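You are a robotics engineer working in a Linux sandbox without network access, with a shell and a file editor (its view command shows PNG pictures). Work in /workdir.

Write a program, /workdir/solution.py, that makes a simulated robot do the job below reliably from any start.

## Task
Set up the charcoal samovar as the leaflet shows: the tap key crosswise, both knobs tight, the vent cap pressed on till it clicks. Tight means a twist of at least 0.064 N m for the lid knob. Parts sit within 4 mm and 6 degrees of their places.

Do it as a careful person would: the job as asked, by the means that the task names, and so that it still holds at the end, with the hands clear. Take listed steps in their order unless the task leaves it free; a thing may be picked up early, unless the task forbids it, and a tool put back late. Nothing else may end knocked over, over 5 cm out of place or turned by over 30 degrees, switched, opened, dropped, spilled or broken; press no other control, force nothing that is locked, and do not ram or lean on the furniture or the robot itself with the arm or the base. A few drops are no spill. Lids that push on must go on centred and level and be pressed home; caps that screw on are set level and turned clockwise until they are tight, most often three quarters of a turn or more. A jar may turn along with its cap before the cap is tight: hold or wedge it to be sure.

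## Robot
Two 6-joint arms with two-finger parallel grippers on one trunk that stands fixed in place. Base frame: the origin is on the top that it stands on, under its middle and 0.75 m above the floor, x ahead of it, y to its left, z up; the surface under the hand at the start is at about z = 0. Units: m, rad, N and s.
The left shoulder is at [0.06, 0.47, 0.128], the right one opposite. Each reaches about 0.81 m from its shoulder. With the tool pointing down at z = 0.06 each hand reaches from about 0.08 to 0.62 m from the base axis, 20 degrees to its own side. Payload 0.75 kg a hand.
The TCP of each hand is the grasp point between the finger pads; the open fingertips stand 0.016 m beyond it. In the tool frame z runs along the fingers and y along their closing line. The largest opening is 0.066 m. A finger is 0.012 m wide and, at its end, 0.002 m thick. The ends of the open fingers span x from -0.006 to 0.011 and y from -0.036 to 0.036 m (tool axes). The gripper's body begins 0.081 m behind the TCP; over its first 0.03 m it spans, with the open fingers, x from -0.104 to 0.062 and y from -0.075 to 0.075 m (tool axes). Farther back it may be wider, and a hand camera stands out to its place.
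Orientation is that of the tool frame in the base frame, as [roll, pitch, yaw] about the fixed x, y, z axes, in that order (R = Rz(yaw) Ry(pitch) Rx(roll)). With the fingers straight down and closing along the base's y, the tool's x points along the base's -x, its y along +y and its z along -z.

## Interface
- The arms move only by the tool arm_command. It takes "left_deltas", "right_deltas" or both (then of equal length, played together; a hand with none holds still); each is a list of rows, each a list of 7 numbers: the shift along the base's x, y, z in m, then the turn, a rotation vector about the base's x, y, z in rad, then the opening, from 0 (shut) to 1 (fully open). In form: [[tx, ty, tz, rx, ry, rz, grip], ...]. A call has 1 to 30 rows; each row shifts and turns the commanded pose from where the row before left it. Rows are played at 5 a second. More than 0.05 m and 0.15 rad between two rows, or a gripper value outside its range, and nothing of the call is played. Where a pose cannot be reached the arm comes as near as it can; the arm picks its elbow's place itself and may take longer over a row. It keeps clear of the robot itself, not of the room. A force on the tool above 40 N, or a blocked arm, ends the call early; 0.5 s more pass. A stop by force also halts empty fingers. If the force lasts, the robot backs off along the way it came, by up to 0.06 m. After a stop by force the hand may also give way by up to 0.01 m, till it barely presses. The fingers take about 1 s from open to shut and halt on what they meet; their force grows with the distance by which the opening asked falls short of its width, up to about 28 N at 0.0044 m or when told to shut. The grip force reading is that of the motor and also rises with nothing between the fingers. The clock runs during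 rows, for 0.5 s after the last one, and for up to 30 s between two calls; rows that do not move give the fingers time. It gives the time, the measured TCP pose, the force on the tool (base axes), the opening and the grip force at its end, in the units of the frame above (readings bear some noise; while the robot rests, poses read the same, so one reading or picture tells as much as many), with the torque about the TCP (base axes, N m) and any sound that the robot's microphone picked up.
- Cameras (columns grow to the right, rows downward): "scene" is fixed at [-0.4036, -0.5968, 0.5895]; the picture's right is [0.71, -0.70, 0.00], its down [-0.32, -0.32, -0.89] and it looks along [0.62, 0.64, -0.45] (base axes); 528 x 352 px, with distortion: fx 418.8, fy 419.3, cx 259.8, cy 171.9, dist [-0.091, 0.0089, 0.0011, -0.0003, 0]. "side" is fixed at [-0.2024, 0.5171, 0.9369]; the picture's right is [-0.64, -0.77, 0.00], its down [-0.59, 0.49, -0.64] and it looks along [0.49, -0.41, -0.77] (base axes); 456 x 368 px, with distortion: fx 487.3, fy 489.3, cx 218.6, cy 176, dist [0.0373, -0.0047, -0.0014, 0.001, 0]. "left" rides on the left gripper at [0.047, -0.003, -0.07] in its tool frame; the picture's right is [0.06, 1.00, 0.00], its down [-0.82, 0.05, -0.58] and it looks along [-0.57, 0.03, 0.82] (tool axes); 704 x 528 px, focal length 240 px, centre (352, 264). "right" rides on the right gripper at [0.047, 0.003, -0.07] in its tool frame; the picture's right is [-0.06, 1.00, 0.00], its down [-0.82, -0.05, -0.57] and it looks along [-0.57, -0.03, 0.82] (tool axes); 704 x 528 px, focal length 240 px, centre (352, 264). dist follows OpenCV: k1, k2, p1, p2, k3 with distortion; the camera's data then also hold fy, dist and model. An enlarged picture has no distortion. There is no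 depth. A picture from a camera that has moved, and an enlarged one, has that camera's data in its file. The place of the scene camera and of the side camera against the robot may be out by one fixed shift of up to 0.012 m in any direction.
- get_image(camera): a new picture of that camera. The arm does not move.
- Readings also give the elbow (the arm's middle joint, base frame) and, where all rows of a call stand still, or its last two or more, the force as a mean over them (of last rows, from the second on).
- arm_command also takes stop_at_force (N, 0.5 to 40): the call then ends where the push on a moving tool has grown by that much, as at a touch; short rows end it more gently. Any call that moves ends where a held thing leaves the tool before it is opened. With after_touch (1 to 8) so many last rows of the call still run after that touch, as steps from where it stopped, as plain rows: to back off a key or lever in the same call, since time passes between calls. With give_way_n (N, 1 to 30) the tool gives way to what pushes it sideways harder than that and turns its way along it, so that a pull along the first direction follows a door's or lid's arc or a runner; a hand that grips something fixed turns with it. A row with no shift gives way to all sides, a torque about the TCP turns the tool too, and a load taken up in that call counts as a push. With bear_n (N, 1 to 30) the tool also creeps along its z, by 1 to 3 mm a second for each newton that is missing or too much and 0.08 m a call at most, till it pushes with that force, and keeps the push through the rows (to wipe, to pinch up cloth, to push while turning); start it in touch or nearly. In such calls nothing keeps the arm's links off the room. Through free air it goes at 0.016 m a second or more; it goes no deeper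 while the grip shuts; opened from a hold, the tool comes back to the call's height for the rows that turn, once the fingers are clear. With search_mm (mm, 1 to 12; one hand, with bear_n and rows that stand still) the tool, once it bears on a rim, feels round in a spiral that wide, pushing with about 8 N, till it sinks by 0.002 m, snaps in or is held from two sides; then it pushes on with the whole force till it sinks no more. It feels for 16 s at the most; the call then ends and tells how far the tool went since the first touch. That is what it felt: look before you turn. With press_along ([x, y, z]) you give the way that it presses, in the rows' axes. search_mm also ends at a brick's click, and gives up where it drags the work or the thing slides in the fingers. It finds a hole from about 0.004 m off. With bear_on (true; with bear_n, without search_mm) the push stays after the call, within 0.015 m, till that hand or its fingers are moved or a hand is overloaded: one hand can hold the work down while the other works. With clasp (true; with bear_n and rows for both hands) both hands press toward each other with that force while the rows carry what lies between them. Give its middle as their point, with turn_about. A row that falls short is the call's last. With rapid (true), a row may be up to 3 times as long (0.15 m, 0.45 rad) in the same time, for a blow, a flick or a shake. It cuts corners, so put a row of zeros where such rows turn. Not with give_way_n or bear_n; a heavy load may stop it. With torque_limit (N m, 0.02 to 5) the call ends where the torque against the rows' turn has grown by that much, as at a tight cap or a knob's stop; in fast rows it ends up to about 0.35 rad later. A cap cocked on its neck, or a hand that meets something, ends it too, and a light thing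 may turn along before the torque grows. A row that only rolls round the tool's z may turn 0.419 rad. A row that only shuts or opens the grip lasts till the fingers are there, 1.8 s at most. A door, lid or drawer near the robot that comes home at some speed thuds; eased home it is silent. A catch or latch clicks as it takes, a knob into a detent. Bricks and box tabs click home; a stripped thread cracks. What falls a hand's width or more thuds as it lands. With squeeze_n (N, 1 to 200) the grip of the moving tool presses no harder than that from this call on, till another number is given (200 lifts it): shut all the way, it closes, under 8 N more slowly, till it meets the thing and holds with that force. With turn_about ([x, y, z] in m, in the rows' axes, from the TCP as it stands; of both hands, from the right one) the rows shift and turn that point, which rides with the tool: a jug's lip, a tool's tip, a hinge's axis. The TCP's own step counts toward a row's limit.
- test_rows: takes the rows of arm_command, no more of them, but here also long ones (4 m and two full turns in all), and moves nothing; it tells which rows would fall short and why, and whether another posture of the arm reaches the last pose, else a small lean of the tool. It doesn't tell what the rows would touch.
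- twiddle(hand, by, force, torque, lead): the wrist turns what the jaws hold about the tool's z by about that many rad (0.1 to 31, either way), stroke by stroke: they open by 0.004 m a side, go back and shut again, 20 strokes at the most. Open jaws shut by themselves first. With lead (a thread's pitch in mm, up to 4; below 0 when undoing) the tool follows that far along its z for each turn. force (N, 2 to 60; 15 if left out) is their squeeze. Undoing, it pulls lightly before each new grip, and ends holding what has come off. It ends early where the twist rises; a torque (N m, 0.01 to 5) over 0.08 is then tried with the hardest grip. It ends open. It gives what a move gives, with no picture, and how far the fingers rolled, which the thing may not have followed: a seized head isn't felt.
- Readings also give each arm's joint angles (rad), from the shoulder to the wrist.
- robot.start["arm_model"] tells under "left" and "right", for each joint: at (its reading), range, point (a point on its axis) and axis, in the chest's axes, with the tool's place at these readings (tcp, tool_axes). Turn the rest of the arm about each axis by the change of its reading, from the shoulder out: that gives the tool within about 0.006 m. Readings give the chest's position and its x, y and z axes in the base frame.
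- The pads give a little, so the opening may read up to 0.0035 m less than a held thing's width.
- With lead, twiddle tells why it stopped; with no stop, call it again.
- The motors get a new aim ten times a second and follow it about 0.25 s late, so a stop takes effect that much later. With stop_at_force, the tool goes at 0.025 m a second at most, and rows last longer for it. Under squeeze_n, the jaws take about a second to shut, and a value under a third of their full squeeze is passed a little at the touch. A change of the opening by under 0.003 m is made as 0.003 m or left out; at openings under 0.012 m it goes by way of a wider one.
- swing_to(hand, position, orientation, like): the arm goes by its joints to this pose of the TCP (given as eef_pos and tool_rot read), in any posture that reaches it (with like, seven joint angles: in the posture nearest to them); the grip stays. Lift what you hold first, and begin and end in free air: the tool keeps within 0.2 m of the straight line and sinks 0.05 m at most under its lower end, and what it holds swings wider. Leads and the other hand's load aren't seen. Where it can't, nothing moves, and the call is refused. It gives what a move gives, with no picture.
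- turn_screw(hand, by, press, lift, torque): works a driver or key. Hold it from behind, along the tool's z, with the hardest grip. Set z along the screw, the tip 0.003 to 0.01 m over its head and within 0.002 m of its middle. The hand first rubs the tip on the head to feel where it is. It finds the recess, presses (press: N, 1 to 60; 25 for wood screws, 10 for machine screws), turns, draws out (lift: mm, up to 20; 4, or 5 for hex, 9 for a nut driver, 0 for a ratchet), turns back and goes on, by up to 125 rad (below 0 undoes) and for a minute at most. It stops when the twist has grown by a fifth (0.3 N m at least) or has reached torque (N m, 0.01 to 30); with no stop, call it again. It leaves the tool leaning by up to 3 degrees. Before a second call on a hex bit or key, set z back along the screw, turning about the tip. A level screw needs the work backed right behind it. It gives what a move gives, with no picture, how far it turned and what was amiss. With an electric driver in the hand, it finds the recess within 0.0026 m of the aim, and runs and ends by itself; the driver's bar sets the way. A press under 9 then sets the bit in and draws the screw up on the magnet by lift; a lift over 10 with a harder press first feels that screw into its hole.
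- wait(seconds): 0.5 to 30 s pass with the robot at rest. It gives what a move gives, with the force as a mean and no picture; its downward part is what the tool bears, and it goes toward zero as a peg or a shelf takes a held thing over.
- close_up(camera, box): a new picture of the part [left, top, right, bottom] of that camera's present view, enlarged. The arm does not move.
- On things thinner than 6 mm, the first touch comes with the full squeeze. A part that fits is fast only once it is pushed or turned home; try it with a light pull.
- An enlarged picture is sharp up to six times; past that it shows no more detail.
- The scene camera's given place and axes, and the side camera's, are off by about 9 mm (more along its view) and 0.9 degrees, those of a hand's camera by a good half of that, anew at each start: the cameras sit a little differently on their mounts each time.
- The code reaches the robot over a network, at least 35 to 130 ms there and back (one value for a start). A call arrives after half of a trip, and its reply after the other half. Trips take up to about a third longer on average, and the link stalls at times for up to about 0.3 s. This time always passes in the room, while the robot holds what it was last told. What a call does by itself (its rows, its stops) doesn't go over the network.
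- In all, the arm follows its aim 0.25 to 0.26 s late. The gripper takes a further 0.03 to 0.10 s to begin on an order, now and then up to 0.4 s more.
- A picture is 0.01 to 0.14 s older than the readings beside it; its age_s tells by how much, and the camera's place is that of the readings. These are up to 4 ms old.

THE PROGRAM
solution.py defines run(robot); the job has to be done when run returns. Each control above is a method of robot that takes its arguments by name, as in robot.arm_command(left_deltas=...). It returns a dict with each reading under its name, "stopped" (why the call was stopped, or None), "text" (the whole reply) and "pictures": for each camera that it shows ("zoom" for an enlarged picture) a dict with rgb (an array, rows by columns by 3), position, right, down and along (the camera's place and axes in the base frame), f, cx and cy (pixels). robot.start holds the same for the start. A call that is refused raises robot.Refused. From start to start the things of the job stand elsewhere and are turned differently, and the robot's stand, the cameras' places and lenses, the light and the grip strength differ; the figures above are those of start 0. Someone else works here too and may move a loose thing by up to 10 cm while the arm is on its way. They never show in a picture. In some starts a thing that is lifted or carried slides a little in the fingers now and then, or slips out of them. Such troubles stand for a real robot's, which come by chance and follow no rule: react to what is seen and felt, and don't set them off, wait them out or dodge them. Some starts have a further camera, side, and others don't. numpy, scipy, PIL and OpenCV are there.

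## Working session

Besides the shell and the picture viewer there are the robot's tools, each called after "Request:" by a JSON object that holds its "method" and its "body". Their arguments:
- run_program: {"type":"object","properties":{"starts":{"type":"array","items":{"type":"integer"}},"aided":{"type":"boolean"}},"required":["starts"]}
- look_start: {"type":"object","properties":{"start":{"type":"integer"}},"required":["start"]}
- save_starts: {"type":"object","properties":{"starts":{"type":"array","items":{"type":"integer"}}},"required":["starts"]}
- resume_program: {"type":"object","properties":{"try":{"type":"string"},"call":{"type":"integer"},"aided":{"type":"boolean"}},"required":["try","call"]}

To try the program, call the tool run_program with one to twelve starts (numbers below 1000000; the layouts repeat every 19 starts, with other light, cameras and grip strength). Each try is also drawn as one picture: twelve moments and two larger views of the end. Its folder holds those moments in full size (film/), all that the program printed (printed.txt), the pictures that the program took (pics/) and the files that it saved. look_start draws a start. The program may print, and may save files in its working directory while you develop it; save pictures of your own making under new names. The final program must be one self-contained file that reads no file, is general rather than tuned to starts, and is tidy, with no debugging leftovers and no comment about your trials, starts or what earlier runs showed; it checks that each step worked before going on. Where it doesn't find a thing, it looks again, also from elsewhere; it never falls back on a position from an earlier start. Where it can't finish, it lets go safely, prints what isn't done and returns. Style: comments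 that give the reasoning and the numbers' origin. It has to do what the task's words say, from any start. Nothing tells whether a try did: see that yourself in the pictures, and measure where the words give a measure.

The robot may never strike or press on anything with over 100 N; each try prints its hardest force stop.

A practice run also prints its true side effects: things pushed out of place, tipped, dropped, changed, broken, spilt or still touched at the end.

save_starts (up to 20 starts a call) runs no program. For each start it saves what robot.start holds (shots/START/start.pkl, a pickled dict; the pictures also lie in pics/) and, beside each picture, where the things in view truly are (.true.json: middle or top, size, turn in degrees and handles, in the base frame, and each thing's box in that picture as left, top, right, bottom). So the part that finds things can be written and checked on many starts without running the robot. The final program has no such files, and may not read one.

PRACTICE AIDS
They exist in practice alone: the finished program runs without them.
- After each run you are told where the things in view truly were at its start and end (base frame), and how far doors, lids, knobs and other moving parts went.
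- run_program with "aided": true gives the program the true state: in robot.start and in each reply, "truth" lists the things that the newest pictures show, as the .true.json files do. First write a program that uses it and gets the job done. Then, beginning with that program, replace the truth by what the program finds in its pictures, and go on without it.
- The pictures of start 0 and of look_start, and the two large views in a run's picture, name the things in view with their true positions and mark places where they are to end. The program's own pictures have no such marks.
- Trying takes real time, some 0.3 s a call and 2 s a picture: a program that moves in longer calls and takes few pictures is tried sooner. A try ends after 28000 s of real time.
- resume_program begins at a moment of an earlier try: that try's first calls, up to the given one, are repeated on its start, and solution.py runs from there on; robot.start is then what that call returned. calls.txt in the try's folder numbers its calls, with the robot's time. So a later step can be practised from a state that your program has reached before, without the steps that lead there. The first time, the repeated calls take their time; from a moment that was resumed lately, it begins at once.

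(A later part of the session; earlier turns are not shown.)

```bash
cd /workdir; ls; ls src dev runs; wc -l src/*.py dev/*.py
```

```text
dev
mont.py
pics
runs
shots
solution.py
src
start0
v
dev:
PO.pkl
__pycache__
cal1.py
cal2.py
cal3.py
coll.py
design.py
devlib.py
draw.py
errfit.py
errfit2.py
kin.py
look.py
old.py
plantest.py
refine.py
rings.py
sfm.py
show.py
shp.py
vw.py
x0.py

runs:
002_start1
003_start5
004_start5
005_start5
006_start5
006_start7
007_start5
008_start5
009_start5
010_start5
011_start0
011_start3
012_start0
012_start1
012_start12
012_start3
012_start7
012_start8
013_start0
013_start1
013_start12
013_start13
013_start3
013_start8
014_start0
015_start0
016_start0
016_start1
017_start0
018_start0
019_start0
020_start0
021_start0
022_start0
023_start0
024_start0
025_start0
026_start0

src:
a_arm.py
b_motion.py
c_shapes.py
d_parts.py
e_vision.py
f_world.py
g_eyes.py
h_plans.py
i_hands.py
j_job.py
   182 src/a_arm.py
   141 src/b_motion.py
   183 src/c_shapes.py
    72 src/d_parts.py
   382 src/e_vision.py
   113 src/f_world.py
   194 src/g_eyes.py
   189 src/h_plans.py
   182 src/i_hands.py
    38 src/j_job.py
    40 dev/cal1.py
    30 dev/cal2.py
    52 dev/cal3.py
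    31 dev/coll.py
    35 dev/design.py
    70 dev/devlib.py
    34 dev/draw.py
    35 dev/errfit.py
    31 dev/errfit2.py
    30 dev/kin.py
    30 dev/look.py
    10 dev/old.py
    29 dev/plantest.py
    40 dev/refine.py
    14 dev/rings.py
    61 dev/sfm.py
     7 dev/show.py
    20 dev/shp.py
    32 dev/vw.py
    40 dev/x0.py
  2347 total
```

```bash
cd /workdir; cat src/a_*.py src/b_*.py
```

```text
import copy
import itertools

import cv2
import numpy as np
from scipy.optimize import least_squares
from scipy.spatial import ConvexHull
from scipy.spatial.transform import Rotation

MM = 1e-3
DEG = np.pi / 180
UP = np.array([0.0, 0.0, 1.0])
DOWN = np.diag([-1.0, 1.0, -1.0, 1.0])  # fingers straight down, closing along y
FULL_GAP = 0.066


class Trouble(Exception):
    """A step went wrong in a way that a fresh look and another try may mend."""


# ---------------------------------------------------------------- poses (4 x 4 matrices)

def shift(*p):
    T = np.eye(4)
    T[:3, 3] = p if len(p) == 3 else p[0]
    return T


def turn(vector):
    T = np.eye(4)
    T[:3, :3] = Rotation.from_rotvec(vector).as_matrix()
    return T


def about(axis, angle):
    """The turn about the x, y or z axis (0, 1, 2); many angles give many poses."""
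    angle = np.asarray(angle, float)
    T = np.zeros(angle.shape + (4, 4))
    i, j = (axis + 1) % 3, (axis + 2) % 3
    T[..., axis, axis] = T[..., 3, 3] = 1
    T[..., i, i] = T[..., j, j] = np.cos(angle)
    T[..., j, i], T[..., i, j] = np.sin(angle), -np.sin(angle)
    return T


def inv(T):
    return np.linalg.inv(T)


def apply(T, points):
    return np.asarray(points, float) @ T[:3, :3].T + T[:3, 3]


def unit(v):
    return v / np.maximum(np.linalg.norm(v, axis=-1, keepdims=True), 1e-12)


def wrap(angle):
    return (angle + np.pi) % (2 * np.pi) - np.pi


def between(A, B):
    """The shift and the rotation vector that take pose A to pose B, in base axes."""
    rotation = Rotation.from_matrix(B[..., :3, :3] @ np.swapaxes(A[..., :3, :3], -1, -2))
    return np.concatenate([B[..., :3, 3] - A[..., :3, 3], rotation.as_rotvec()], -1)


def moved(T, step):
    """The converse of between."""
    return shift(T[:3, 3] + step[:3]) @ turn(step[3:]) @ shift(-T[:3, 3]) @ T


def aligning(a, b):
    """The shortest turn that takes direction a to direction b."""
    axis = np.cross(a, b)
    if np.linalg.norm(axis) < 1e-9:
        axis = np.cross(a, [0.6, 0.8, 0.01])
    return turn(unit(axis) * np.arccos(np.clip(unit(a) @ unit(b), -1, 1)))


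def tilt_of(T):
    return np.arccos(np.clip(T[2, 2], -1, 1))


def yaw_of(T):
    return np.arctan2(T[1, 0] - T[0, 1], T[0, 0] + T[1, 1])


# ---------------------------------------------------------------- one arm

class Arm:
    """Kinematics of one arm, as its motors read (nominal) and as it truly stands (tool)."""

    # Half the width of the band in which a joint's friction holds it against its motor (rad),
    # measured by stepping each joint's aim to and fro.
    STICTION = np.array([2.5, 16, 7, 4.5, 5.5, 4.5]) * 1e-3
    STIFFNESS = np.array([43, 265, 227, 10, 37, 13])  # N m/rad
    # The hand cameras' stated places in the tool frame, with more digits than the data sheet's.
    CAMERA = {"left": shift(0.0473, -0.0028, -0.0700) @ turn([-0.4908, -0.4618, 1.4599]),
              "right": shift(0.0473, 0.0030, -0.0704) @ turn([-0.4695, -0.4983, 1.5747])}

    def __init__(self, name, start):
        self.name = name
        model = start["arm_model"][name]
        joints = [0, 1, 3, 4, 5, 6]  # the third of the seven listed joints is rigid
        point, at = np.array(model["point"]), np.array(model["at"])
        # One arm is the other's mirror image: its waist and both rolls count the other way.
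        mirror = np.sign(model["axis"][0][2])
        self.signs = np.array([mirror, 1, 1, mirror, 1, mirror])
        self.mirror = np.where([1, 0, 0, 1, 0, 1], np.sign(point[1][1]), 1)
        self.shoulder = point[1] + start["chest position"]
        upper = point[3] - point[1]
        self.upper = np.linalg.norm(upper)
        self.crank = np.arctan2(upper @ np.cross(model["axis"][1], UP), upper[2]) - at[1]
        self.fore = np.linalg.norm(point[5] - point[3])
        self.hand = np.linalg.norm(model["tcp"] - point[5])
        # Stay off the stops, and off the straight elbow and wrist, where a pose no longer
        # tells the joints where to go.
        self.low, self.high = (np.array(model["range"])[joints] + [0.05, -0.05]).T
        self.low[2], self.low[4] = self.crank + 0.2, 0.2
        self.errors = np.zeros(17)
        self.cast = np.zeros(3)    # of its camera's colours
        self.read(start)
        self.aim = self.q.copy()   # the joint angles that the motors are told
        self.slack = np.zeros(6)   # where each aim lies in its friction band, -1 to 1
        self.opening = 1.0
        self.held = None

    def chain(self, q):
        """Frames of the elbow, the wrist and the tool for one or many sets of joint angles."""
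        q = np.moveaxis(np.asarray(q), -1, 0)
        elbow = (shift(self.shoulder) @ about(2, q[0]) @ about(1, q[1] + self.crank)
                 @ shift(0, 0, self.upper))
        wrist = elbow @ about(1, q[2] - self.crank) @ shift(0, 0, self.fore) @ about(2, q[3])
        return elbow, wrist, wrist @ about(1, q[4]) @ about(2, q[5]) @ shift(0, 0, self.hand)

    def nominal(self, q):
        return self.chain(q)[2]

    def base(self, errors):
        return (shift(self.shoulder + errors[12:15]) @ turn([*errors[15:17], 0])
                @ shift(-self.shoulder))

    def tool(self, q=None, errors=None):
        """The true tool pose. errors: 6 joint zeros, 6 of the camera's mount, 5 of the base."""
        errors = self.errors if errors is None else errors
        return self.base(errors) @ self.nominal((self.q if q is None else q) + errors[:6])

    def mount(self, errors=None):
        errors = self.errors if errors is None else errors
        return moved(self.CAMERA[self.name], errors[6:12])

    def solve(self, T):
        """Joint angles for one or many true tool poses; NaN where out of reach."""
        T = inv(self.base(self.errors)) @ T
        x, y, z = np.moveaxis(T[..., :3, 3] - self.hand * T[..., :3, 2] - self.shoulder, -1, 0)
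        waist, out = np.arctan2(y, x), np.hypot(x, y)
        cosine = (out ** 2 + z ** 2 - self.upper ** 2 - self.fore ** 2) / (2 * self.upper * self.fore)
        bend = np.arccos(np.clip(cosine, -1, 1))
        lean = np.arctan2(out, z) - np.arctan2(self.fore * np.sin(bend),
                                               self.upper + self.fore * np.cos(bend))
        M = about(1, -lean - bend) @ about(2, -waist) @ T
        q = np.stack([waist, lean - self.crank, bend + self.crank,
                      np.arctan2(M[..., 1, 2], M[..., 0, 2]), np.arccos(np.clip(M[..., 2, 2], -1, 1)),
                      np.arctan2(M[..., 2, 1], -M[..., 2, 0])], -1) - self.errors[:6]
        return np.where(((q >= self.low) & (q <= self.high)).all(-1, keepdims=True), q, np.nan)

    def jacobian(self, q, tail=np.eye(4)):
        return between(self.nominal(q) @ tail, self.nominal(q + 1e-5 * np.eye(6)) @ tail).T / 1e-5

    def refined(self, q, pose, tail=np.eye(4)):
        """Joint readings come in steps of 1.5 mrad; a reported pose is finer and mends them."""
        weight = np.array([1 / 0.15e-3] * 3 + [1 / 0.4e-3] * 3)
        J = self.jacobian(q, tail) * weight[:, None]
        miss = between(self.nominal(q) @ tail, pose) * weight
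        return q + np.linalg.solve(J.T @ J + np.eye(6) / 1e-3 ** 2, J.T @ miss)

    def read(self, reply):
        pose = shift(reply[self.name + "_eef_pos"])
        pose[:3, :3] = Rotation.from_euler("xyz", reply[self.name + "_tool_rot"]).as_matrix()
        self.q = self.refined(np.delete(reply[self.name + "_joint angles"], 2) * self.signs, pose)
        self.gap = reply[self.name + "_finger_gap"]


# ---------------------------------------------------------------- moving the arms

class Body:
    """Sends motions to the robot and keeps track of what its motors were told."""

    def __init__(self, robot):
        self.robot = robot
        self.arms = [Arm(name, robot.start) for name in ("left", "right")]
        self.reply = robot.start

    def other(self, arm):
        return self.arms[arm is self.arms[0]]

    def call(self, control, **arguments):
        self.reply = getattr(self.robot, control)(**arguments)
        for arm in self.arms:
            arm.read(self.reply)
        return self.reply

    def sync(self, arm):
        """Tell the arm the pose it stands in, so that its aim is known exactly (in free air)."""
        T = arm.nominal(arm.q)
        arm.aim, arm.slack = arm.q.copy(), np.zeros(6)
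        self.call("swing_to", hand=arm.name, position=T[:3, 3].tolist(),
                  orientation=Rotation.from_matrix(T[:3, :3]).as_euler("xyz").tolist(),
                  like=np.insert(arm.q * arm.signs, 2, 0).tolist())

    def play(self, arm, aims, rest=0, **options):
        """Play one row for each set of joint aims, then rest for so many rows."""
        aims = np.vstack([arm.aim, *aims, *[aims[-1]] * rest])
        poses = arm.nominal(aims)
        rows = np.c_[between(poses[:-1], poses[1:]), np.full(len(aims) - 1, arm.opening)]
        before = arm.q
        for first in range(0, len(rows), 30):
            reply = self.call("arm_command", **{arm.name + "_deltas": rows[first:first + 30].tolist()},
                              **options)
            if reply["stopped"]:
                arm.aim, arm.slack = arm.q.copy(), np.zeros(6)
                return reply["stopped"]
        went = arm.q - before
        arm.slack = np.clip(arm.slack + (aims[-1] - arm.aim - went) / arm.STICTION, -1, 1)
        if len(aims) > 2 + rest:
            last = aims[-1] - aims[max(0, len(aims) - rest - 5)]
            arm.slack = np.where(abs(last) > 2 * arm.STICTION, np.sign(last), arm.slack)
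        else:
            arm.slack = np.where(abs(went) > 1.5e-3, np.sign(went), arm.slack)
        arm.aim = aims[-1]
        return None

    def follow(self, arm, path, speed=1.0, rest=0):
        """Go through the joint-space corners of path; speed 1 is 0.15 m/s or 0.65 rad/s."""
        corners = np.vstack([arm.aim, *path])
        dense = np.vstack([np.linspace(a, b, 30, endpoint=False)
                           for a, b in zip(corners, corners[1:])] + [corners[-1]])
        poses = arm.nominal(dense)
        steps = between(poses[:-1], poses[1:])
        cost = np.max([np.linalg.norm(steps[:, :3], axis=1) / 0.03,
                       np.linalg.norm(steps[:, 3:], axis=1) / 0.13,
                       abs(np.diff(dense, axis=0)).max(1) / 0.15], 0) / speed
        clock = np.r_[0, np.cumsum(cost + 1e-9)]
        ticks = np.linspace(0, clock[-1], int(np.ceil(clock[-1])) + 1)[1:]
        return self.play(arm, np.stack([np.interp(ticks, clock, j) for j in dense.T], 1), rest)

    def step(self, arm, step, rows):
        """Move the joints by this much. One that turns back first has its friction band to cross."""
        cross = 0.8 * np.where(step != 0, np.sign(step) - arm.slack, 0) * arm.STICTION
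        stopped = self.play(arm, arm.aim + cross + np.linspace(0, 1, rows + 1)[1:, None] * step, rest=2)
        if stopped:
            raise Trouble(f"the {arm.name} arm was stopped: {stopped}")

    def nudge(self, arm, goal, tip, slop):
        """A small step that brings the tip (a pose in the tool frame) nearer to where the goal puts it.

        Every joint that moves adds its own scatter, so only those move that are worth it, and
        none if all is as good as the slop (sideways, in height, in angle) asks. Tells if any did.
        """
        weight = 1 / np.repeat(slop, (2, 1, 3))
        miss = between(arm.tool() @ tip, goal @ tip) * weight
        J = arm.jacobian(arm.q + arm.errors[:6], tip) * weight[:, None]

        def cost(step):
            # A joint's aim comes in steps of 1.5 mrad, and its band is known to about a fifth.
            scatter = (step != 0) * (1.2e-3 + 0.2 * abs(np.sign(step) - arm.slack) * arm.STICTION + 0.1 * abs(step))
            return ((miss - J @ step) ** 2).sum() + ((J * scatter) ** 2).sum()

        steps = [np.linalg.solve((J * some).T @ (J * some) + np.eye(6) / 0.1 ** 2, (J * some).T @ miss)
                 for some in itertools.product((0, 1), repeat=6)]
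        step = min(steps, key=cost)
        if cost(step) > cost(steps[0]) - 1:
            return False
        self.step(arm, step, 1 + int(abs(step).max() / 0.015))
        return True

    def settle(self, arm, goal, tip=np.eye(4)):
        """Come to rest at the goal: first in angle, since turning upsets the place, then in place."""
        for slop in ((3 * MM, 3 * MM, 0.4 * DEG), (0.4 * MM, 0.8 * MM, 0.4 * DEG)):
            for _ in range(7):
                if not self.nudge(arm, goal, tip, slop):
                    break

    def glide(self, arm, goal, tip=np.eye(4), stride=0.012, last=2 * MM):
        """Go straight to the tool pose goal in ever shorter steps. Tells if nothing was in the way."""
        first = arm.tool() @ tip
        way = between(first, goal @ tip)
        length = max(np.linalg.norm(way[:3]), 0.1 * np.linalg.norm(way[3:]), 1e-6)
        done, stalls = 0.0, 0
        while done < length - 0.7 * last:
            ahead = min(length, done + (last if stalls else np.clip(0.5 * (length - done), last, stride)))
            pose = moved(first, way * ahead / length) @ inv(tip)
            if ahead - done > 4 * MM:
                q = arm.solve(pose)
                if not np.isfinite(q).all():
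                    raise Trouble(f"the {arm.name} arm can't reach along its line")
                self.step(arm, np.where(abs(q - arm.q) > 2e-3, q - arm.q, 0), 1 + int((ahead - done) / (6 * MM)))
            else:
                self.nudge(arm, pose, tip, (0.4 * MM, 0.4 * MM, 0.4 * DEG))
            scale = np.array([1, 1, 1, 0.1, 0.1, 0.1])
            now = length * (between(first, arm.tool() @ tip) * scale) @ (way * scale) / ((way * scale) ** 2).sum()
            stalls = stalls + 1 if now - done < 0.25 * (ahead - done) else 0
            done = now
            if stalls == 4:
                return False
        return True

    def roll(self, arm, angle, pace=0.14, **options):
        """Turn only the last joint, to this angle, by pace (rad) a row. Tells what stopped it, if anything."""
        aims = np.tile(arm.aim, (int(abs(angle - arm.aim[5]) / pace) + 2, 1))
        aims[:, 5] = np.linspace(arm.aim[5], angle, len(aims))
        slack = arm.slack
        stopped = self.play(arm, aims[1:], rest=1, **options)
        if not stopped:
            arm.slack[:5] = slack[:5]
        return stopped

    def grip(self, arm, gap):
        """Open to this gap, or shut (0); the gap that came of it."""
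        arm.opening = float(min(gap / FULL_GAP, 1))
        self.call("arm_command", **{arm.name + "_deltas": [[0.0] * 6 + [arm.opening]] * 3}, squeeze_n=28)
        return arm.gap
```

```bash
cd /workdir; cat src/c_*.py src/d_*.py
```

```text
# ---------------------------------------------------------------- shapes (their sizes in mm)

def spread(a, b, spacing):
    """Points along the straight pieces from a[i] to b[i], and the piece of each."""
    counts = np.ceil(np.linalg.norm(b - a, axis=1) / spacing).astype(int)
    piece = np.repeat(np.arange(len(a)), counts)
    share = (np.arange(len(piece)) - (np.cumsum(counts) - counts)[piece] + 0.5) / counts[piece]
    return a[piece] + share[:, None] * (b - a)[piece], piece


def around(r, angle, z):
    return np.stack(np.broadcast_arrays(r * np.cos(angle), r * np.sin(angle), z), -1)


def within(points, centre, radius):
    return (points - centre) ** 2 @ np.ones(3) < radius ** 2


class Turned:
    """A solid of revolution: radius, height, radius, height ... from below, outward and up."""

    def __init__(self, outline, at=np.eye(4), rims=True):
        self.at, self.back = at, inv(at)
        self.outline = outline = np.reshape(outline, (-1, 2)) * MM
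        self.normals = unit((np.roll(outline, -1, 0) - outline)[:, ::-1] * [1, -1])
        self.rims = rims
        middle = [0, (outline[:, 1].min() + outline[:, 1].max()) / 2]
        self.centre = apply(at, [0, *middle])
        self.radius = np.linalg.norm(outline - middle, axis=1).max()
        # The signed distance over the half section, as a table.
        self.cell = max(0.12 * MM, self.radius / 500)
        self.corner = np.array([0, outline[:, 1].min() - 0.02])
        self.last = ((outline.max(0) + 0.02 - self.corner) / self.cell).astype(int)
        filled = cv2.fillPoly(np.zeros(self.last[::-1] + 1, np.uint8),
                              [np.rint((outline - self.corner) / self.cell).astype(np.int32)], 1)
        self.table = self.cell * (cv2.distanceTransform(1 - filled, cv2.DIST_L2, 0)
                                  - cv2.distanceTransform(filled, cv2.DIST_L2, 0))

    def distance(self, points):
        p = apply(self.back, points)
        r, z = np.hypot(p[..., 0], p[..., 1]) / self.cell, (p[..., 2] - self.corner[1]) / self.cell
        column, row = np.minimum(r, self.last[0]), np.clip(z, 0, self.last[1])
        return (self.table[(row + 0.5).astype(int), (column + 0.5).astype(int)]
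                + np.hypot(r - column, z - row) * self.cell)

    def circles(self, outline, spacing):
        angle, ring = spread(np.zeros((len(outline), 1)), 2 * np.pi * outline[:, :1], spacing)
        return angle[:, 0] / outline[ring, 0], ring

    def skin(self, spacing):
        outline = np.vstack([self.outline, spread(self.outline, np.roll(self.outline, -1, 0), spacing)[0]])
        angle, ring = self.circles(outline, spacing)
        return apply(self.at, around(outline[ring, 0], angle, outline[ring, 1]))

    def pieces(self):
        """Sets of points whose convex hulls together cover the solid."""
        rings = apply(self.at, around(self.outline[:, :1], np.arange(16) * np.pi / 8, self.outline[:, 1:]))
        return np.hstack([rings, np.roll(rings, -1, 0)])[self.normals[:, 0] > 0]

    def edges(self, eye, spacing):
        """Points and directions of the creases, and of the outline as seen from the eye."""
        eye, outline, normals = apply(self.back, eye), self.outline, self.normals
        away, bearing = np.hypot(*eye[:2]) + 1e-9, np.arctan2(eye[1], eye[0])
        angle, ring = self.circles(outline, spacing)
        sight = np.c_[away * np.cos(angle - bearing), np.full(len(ring), eye[2])] - outline[ring]
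        facing = [(sight * n).sum(1) > 0 for n in (normals[ring], normals[ring - 1])]
        crease = (normals[ring] * normals[ring - 1]).sum(1) < np.cos(35 * DEG)
        keep = ((facing[0] != facing[1]) | (crease & facing[0])) & self.rims
        points = [around(outline[ring, 0], angle, outline[ring, 1])[keep]]
        ways = [around(1, angle + np.pi / 2, 0)[keep]]
        # A cone's outline is the two lines along which the line of sight grazes it.
        place, side = spread(outline, np.roll(outline, -1, 0), spacing)
        n = normals[side]
        cosine = ((place * n).sum(1) - n[:, 1] * eye[2]) / (n[:, 0] * away + 1e-12)
        keep = (abs(cosine) < 1) & (place[:, 0] > 0)
        for sign in (-1, 1):
            angle = bearing + sign * np.arccos(cosine[keep])
            points.append(around(place[keep, 0], angle, place[keep, 1]))
            ways.append(around(-n[keep, 1], angle, n[keep, 0]))
        return apply(self.at, np.vstack(points)), np.vstack(ways) @ self.at[:3, :3].T


class Hull:
    """The convex solid round some corners."""

    def __init__(self, corners):
        corners = np.array(corners, float) * MM
        hull = ConvexHull(corners)
        self.planes = np.unique(hull.equations.round(6), axis=0)
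        self.centre = (corners.min(0) + corners.max(0)) / 2
        self.radius = np.linalg.norm(corners - self.centre, axis=1).max()
        ends = [np.delete(hull.simplices[face], k)
                for face, k in itertools.product(range(len(hull.simplices)), range(3))
                if face < hull.neighbors[face, k]
                and hull.equations[face, :3] @ hull.equations[hull.neighbors[face, k], :3] < 0.98]
        self.ends = corners[np.transpose(ends)]

    def distance(self, points):
        return (self.planes[:, :3] @ points.reshape(-1, 3).T + self.planes[:, 3:]).max(0).reshape(points.shape[:-1])

    def skin(self, spacing):
        return np.vstack([spread(*self.ends, spacing)[0], np.unique(np.vstack(self.ends), axis=0)])

    def pieces(self):
        return [self.skin(0.02)]

    def edges(self, eye, spacing):
        points, piece = spread(*self.ends, spacing)
        return points, unit(self.ends[1] - self.ends[0])[piece]


def block(x, y, z):
    return Hull(list(itertools.product(x, y, z)))


def pipe(radius, *course):
    """Round bars from each point of the course to the next."""
    course = np.array(course, float)
    return [Turned([0, 0, radius, 0, radius, length, 0, length], shift(a * MM) @ aligning(UP, b - a), False)
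            for a, b, length in zip(course, course[1:], np.linalg.norm(np.diff(course, axis=0), axis=1))]


class Thing:
    """Some solids with a pose. Its z is its axis, from its underside up."""

    def __init__(self, name, solids, colour=None, tilts=(0,), grips=(), symmetry=15):
        self.name, self.solids, self.pose = name, solids, np.eye(4)
        self.colour = colour
        self.tilts = np.array(tilts) * DEG  # at which it can lie on a table
        self.grips = grips                  # height and width (mm), and the bearings that are allowed
        self.symmetry = symmetry            # it looks the same after a turn of so many degrees
        self.round, self.skins = len(solids) == 1, {}
        self.rough = False                  # only its place is known, not how it lies
        self.centre = max(solids, key=lambda solid: solid.radius).centre
        self.radius = max(np.linalg.norm(s.centre - self.centre) + s.radius for s in solids)

    def at(self, pose, name=None, rough=False):
        twin = copy.copy(self)
        twin.pose, twin.name, twin.rough = pose, name or self.name, rough
        return twin

    @property
    def middle(self):
        return apply(self.pose, self.centre)

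    def skin(self, spacing):
        if spacing not in self.skins:
            self.skins[spacing] = np.vstack([solid.skin(spacing) for solid in self.solids])
        return self.skins[spacing]

    def distance(self, points, limit=0.06):
        """Signed distances of some points from the thing, as far as they are below the limit."""
        if self.rough:
            return np.minimum(np.linalg.norm(points - self.middle, axis=1) - self.radius, limit)
        result = np.full(len(points), limit)
        near = np.flatnonzero(within(points, self.middle, self.radius + limit))
        local = apply(inv(self.pose), points[near])
        for solid in self.solids if len(near) else []:
            close = within(local, solid.centre, solid.radius + limit)
            result[near[close]] = np.minimum(result[near[close]], solid.distance(local[close]))
        return result

    def hides(self, points, eye, margin=-0.3 * MM):
        """Which of the points does the thing, grown by the margin, hide from the eye?"""
        back = inv(self.pose)
        points, eye = apply(back, points), apply(back, eye)
        length = np.linalg.norm(eye - points, axis=1)
        way = (eye - points) / length[:, None]
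        hidden = np.zeros(len(points), bool)
        for solid in self.solids:
            nearest = ((solid.centre - points) * way).sum(1)
            chord = (solid.radius + max(margin, 0)) ** 2 - ((solid.centre - points) ** 2).sum(1) + nearest ** 2
            chord = np.sqrt(np.maximum(chord, 0))
            rays = np.flatnonzero(~hidden & (chord > 0) & (nearest + chord > 0) & (nearest - chord < length))
            if len(rays):
                first = np.maximum(nearest - chord, 0.6 * MM)[rays, None]
                last = np.minimum(nearest + chord, length - 0.02)[rays, None]
                steps = np.linspace(0, 1, int(min(solid.radius / MM + 8, 48))) ** 1.5
                along = (first + (last - first) * steps)[..., None] * way[rays, None]
                hidden[rays] = (solid.distance(points[rays, None] + along) < margin).any(1)
        return hidden


# ---------------------------------------------------------------- the parts and the robot
# All sizes were measured in close-ups from the calibrated hand cameras. In the finished samovar
# every part stands upright with its frame parallel to the samovar's, whose tap points along -x.

STUD = 0.054    # the studs stand this far to either side of the chimney,
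VENT = 0.0513   # the vent this far toward the tap,
SOCKET = 0.120  # and the tap's socket this far out

BRASS, RED, BLACK = range(3)

BOARD_HALF = np.array([0.15, 0.31])
BOARD = Thing("board", [block(*np.outer(BOARD_HALF / MM, (-1, 1)), (-8, 0))])
STAND = Thing("key stand", [Turned([7.5, 0, 19, 0, 19, 24.5, 18, 25.5, 7.5, 25.5], shift(-0.095, 0.125, 0))])
SAMOVAR = Thing("samovar", [
    Turned([0, 12, 46.5, 12, 31.4, 28, 31.4, 52, 34, 58, 49, 67, 63, 78, 70.5, 86, 75, 92, 75, 93.5,
            76.3, 95, 75, 96.5, 75, 162.5, 76.3, 164, 75, 165.5, 75, 169.5, 70.8, 177, 71.5, 178, 71.5, 187,
            66.3, 187, 66.3, 179.5, 71, 168, 71, 100, 50, 70, 21.7, 70, 21.7, 233, 20.5, 234, 18, 234,
            18, 100, 0, 100]),
    Turned([0, 85, 9, 85, 11.8, 89, 11.8, 117, 8.6, 117, 7.3, 115.5, 7.3, 92, 0, 92], shift(-SOCKET, 0, 0)),
    block((-51, 51), (-51, 51), (9, 14)),
    *[bar for x in (-45, 45) for y in (-45, 45) for bar in pipe(9, (x, y, 0), (x, y, 9))],
    *pipe(7, (-73, 0, 103), (-109, 0, 103)), *pipe(5, (-130, 0, 103), (-147, 0, 99), (-153, 0, 79)),
    *[bar for side in (-1, 1) for bar in pipe(8, (-30, 104 * side, 152), (30, 104 * side, 152))],
    *[bar for side in (-1, 1) for x in (-25, 25) for bar in pipe(3, (x, 70 * side, 152), (x, 98 * side, 152))]],
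    BRASS)
HANDLE = Thing("handle", pipe(8, (0, 0, 0), (0, 0, 60)), grips=[(30, 16, None)])
KEY = Thing("tap key", [
    Turned([0, 0, 7, 0, 7, 23, 11, 23, 11, 27, 0, 27]),
    Hull([(x, side * y, z) for x in (-2.75, 2.75) for side in (-1, 1)
          for y, z in ((5, 27), (18, 43), (14, 55), (0, 61))])], 
    BRASS, (0, 103), [(46, 5.5, (90, 270)), (43, 36, (0, 180))], 180)
LID = Thing("ring lid", [
    Turned([23, 8, 62, 8, 62, 0, 65, 0, 65, 8, 73.9, 8, 73.9, 9.4, 72.3, 11, 69, 11, 68, 11.7, 67, 11, 37, 11,
            36, 11.7, 35, 11, 27.9, 11, 27.9, 27.8, 27, 28.7, 23, 28.7]),
    *[Turned([0, 11, 2.5, 11, 2.5, 20.4, 1.4, 21.6, 0, 21.6], shift(0, y, 0)) for y in (STUD, -STUD)],
    Turned([0, 11, 4, 11, 4, 18.9, 2.6, 20.3, 0, 20.3], shift(-VENT, 0, 0))], 
    BRASS, (0, 7), [(22, 55.8, None)], 360)
KNOB = Thing("knob", [Turned([3.6, 0, 8, 0, 8, 12.9, 12.5, 16.6, 12.5, 27.4, 5.8, 32.1, 0, 32.1, 0, 14, 3.2, 14])],
             BLACK, (0, 79, 92, 105, 180), [(23, 25, None)])
CAP = Thing("vent cap", [Turned([5.3, 0, 8.45, 0, 8.45, 14.7, 3.1, 18, 3.5, 21, 2.7, 22, 0, 22, 0, 12, 4.4, 12,
                                 4.4, 0.7])], BRASS, (0, 78, 90, 102), [(10, 16.9, None)])
CROWN = Thing("crown", [Turned([22.8, 0, 27.3, 0, 27.3, 27, 31, 29, 31, 38.9, 28.7, 38.9, 27.8, 38, 27.8, 32, 22.8, 32])],
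              BRASS, (0, 14, 85, 180), [(34, 62, None), (16, 54.6, None)])
POT = Thing("teapot", [
    Turned([0, 0, 25.6, 0, 25.6, 6.4, 35, 11.5, 41.5, 19, 45, 33, 43, 45.5, 37.4, 56.5, 26.9, 64.5, 26.9, 75,
            23, 75, 23, 60, 0, 60]),
    *pipe(3.4, (0, -34.5, 53.5), (0, -60.6, 59), (0, -70.7, 43), (0, -59, 24.2), (0, -41, 23)),
    *pipe(5.5, (0, 40, 28.7), (0, 56.3, 35.2), (0, 62, 54.5), (0, 71.3, 65.7))],
    RED, (0, 12), [(71.5, 53.8, None)], 360)
POT_LID = Thing("teapot lid", [
    Turned([0, 0, 21.8, 0, 21.8, 6.7, 28.2, 6.7, 28.2, 9.2, 18, 14.3, 6, 16.3, 9, 20.4, 9, 28.6, 5.5, 31, 0, 31])],
    RED, (0, 18, 132), [(25, 18, None)])

# One finger from its pad's plane outward, and the rest of the hand, in the tool frame.
FINGER = Thing("finger", [Hull([(x, y, z) for z, xs, ys in (
    (16, (-3.5, 8.5), (0, 2)), (0, (-8, 12), (0, 9)), (-25, (-18, 21), (3, 22)), (-45, (-27, 30), (4, 26)),
    (-70, (-20, 22), (4, 24))) for x in xs for y in ys])])
FINGERS = (FINGER, Thing("finger", [Hull(np.vstack(FINGER.solids[0].ends) / MM * [1, -1, 1])]))
PALM = Thing("palm", [block((-35, 25), (-75, 75), (-95, -70)), block((-110, 0), (-27, 27), (-138, -88)),
                      block((30, 62), (-22, 22), (-100, -74)), block((-35, 35), (-35, 35), (-215, -95))])
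LINK = Thing("arm", pipe(32, (0, 0, -320), (0, 0, 20)))  # upper arm or forearm, back from its far joint
ARM_FOOT = Thing("arm foot", [Turned([0, -128, 105, -128, 105, -50, 60, -40, 60, 35, 0, 35])])
TRUNK = Thing("trunk", [Turned([0, 0, 45, 0, 45, 45, 35, 95, 0, 95]), *pipe(20, (0, 0, 60), (-200, 0, 710))])


def arm_things(arm, q, gap):
    """The arm as things that block a way or a view, fingers first."""
    elbow, wrist, tool = arm.base(arm.errors) @ arm.chain(q + arm.errors[:6])
    return [FINGERS[0].at(tool @ shift(0, gap / 2, 0)), FINGERS[1].at(tool @ shift(0, -gap / 2, 0)),
            PALM.at(tool), LINK.at(wrist), LINK.at(elbow)]
```

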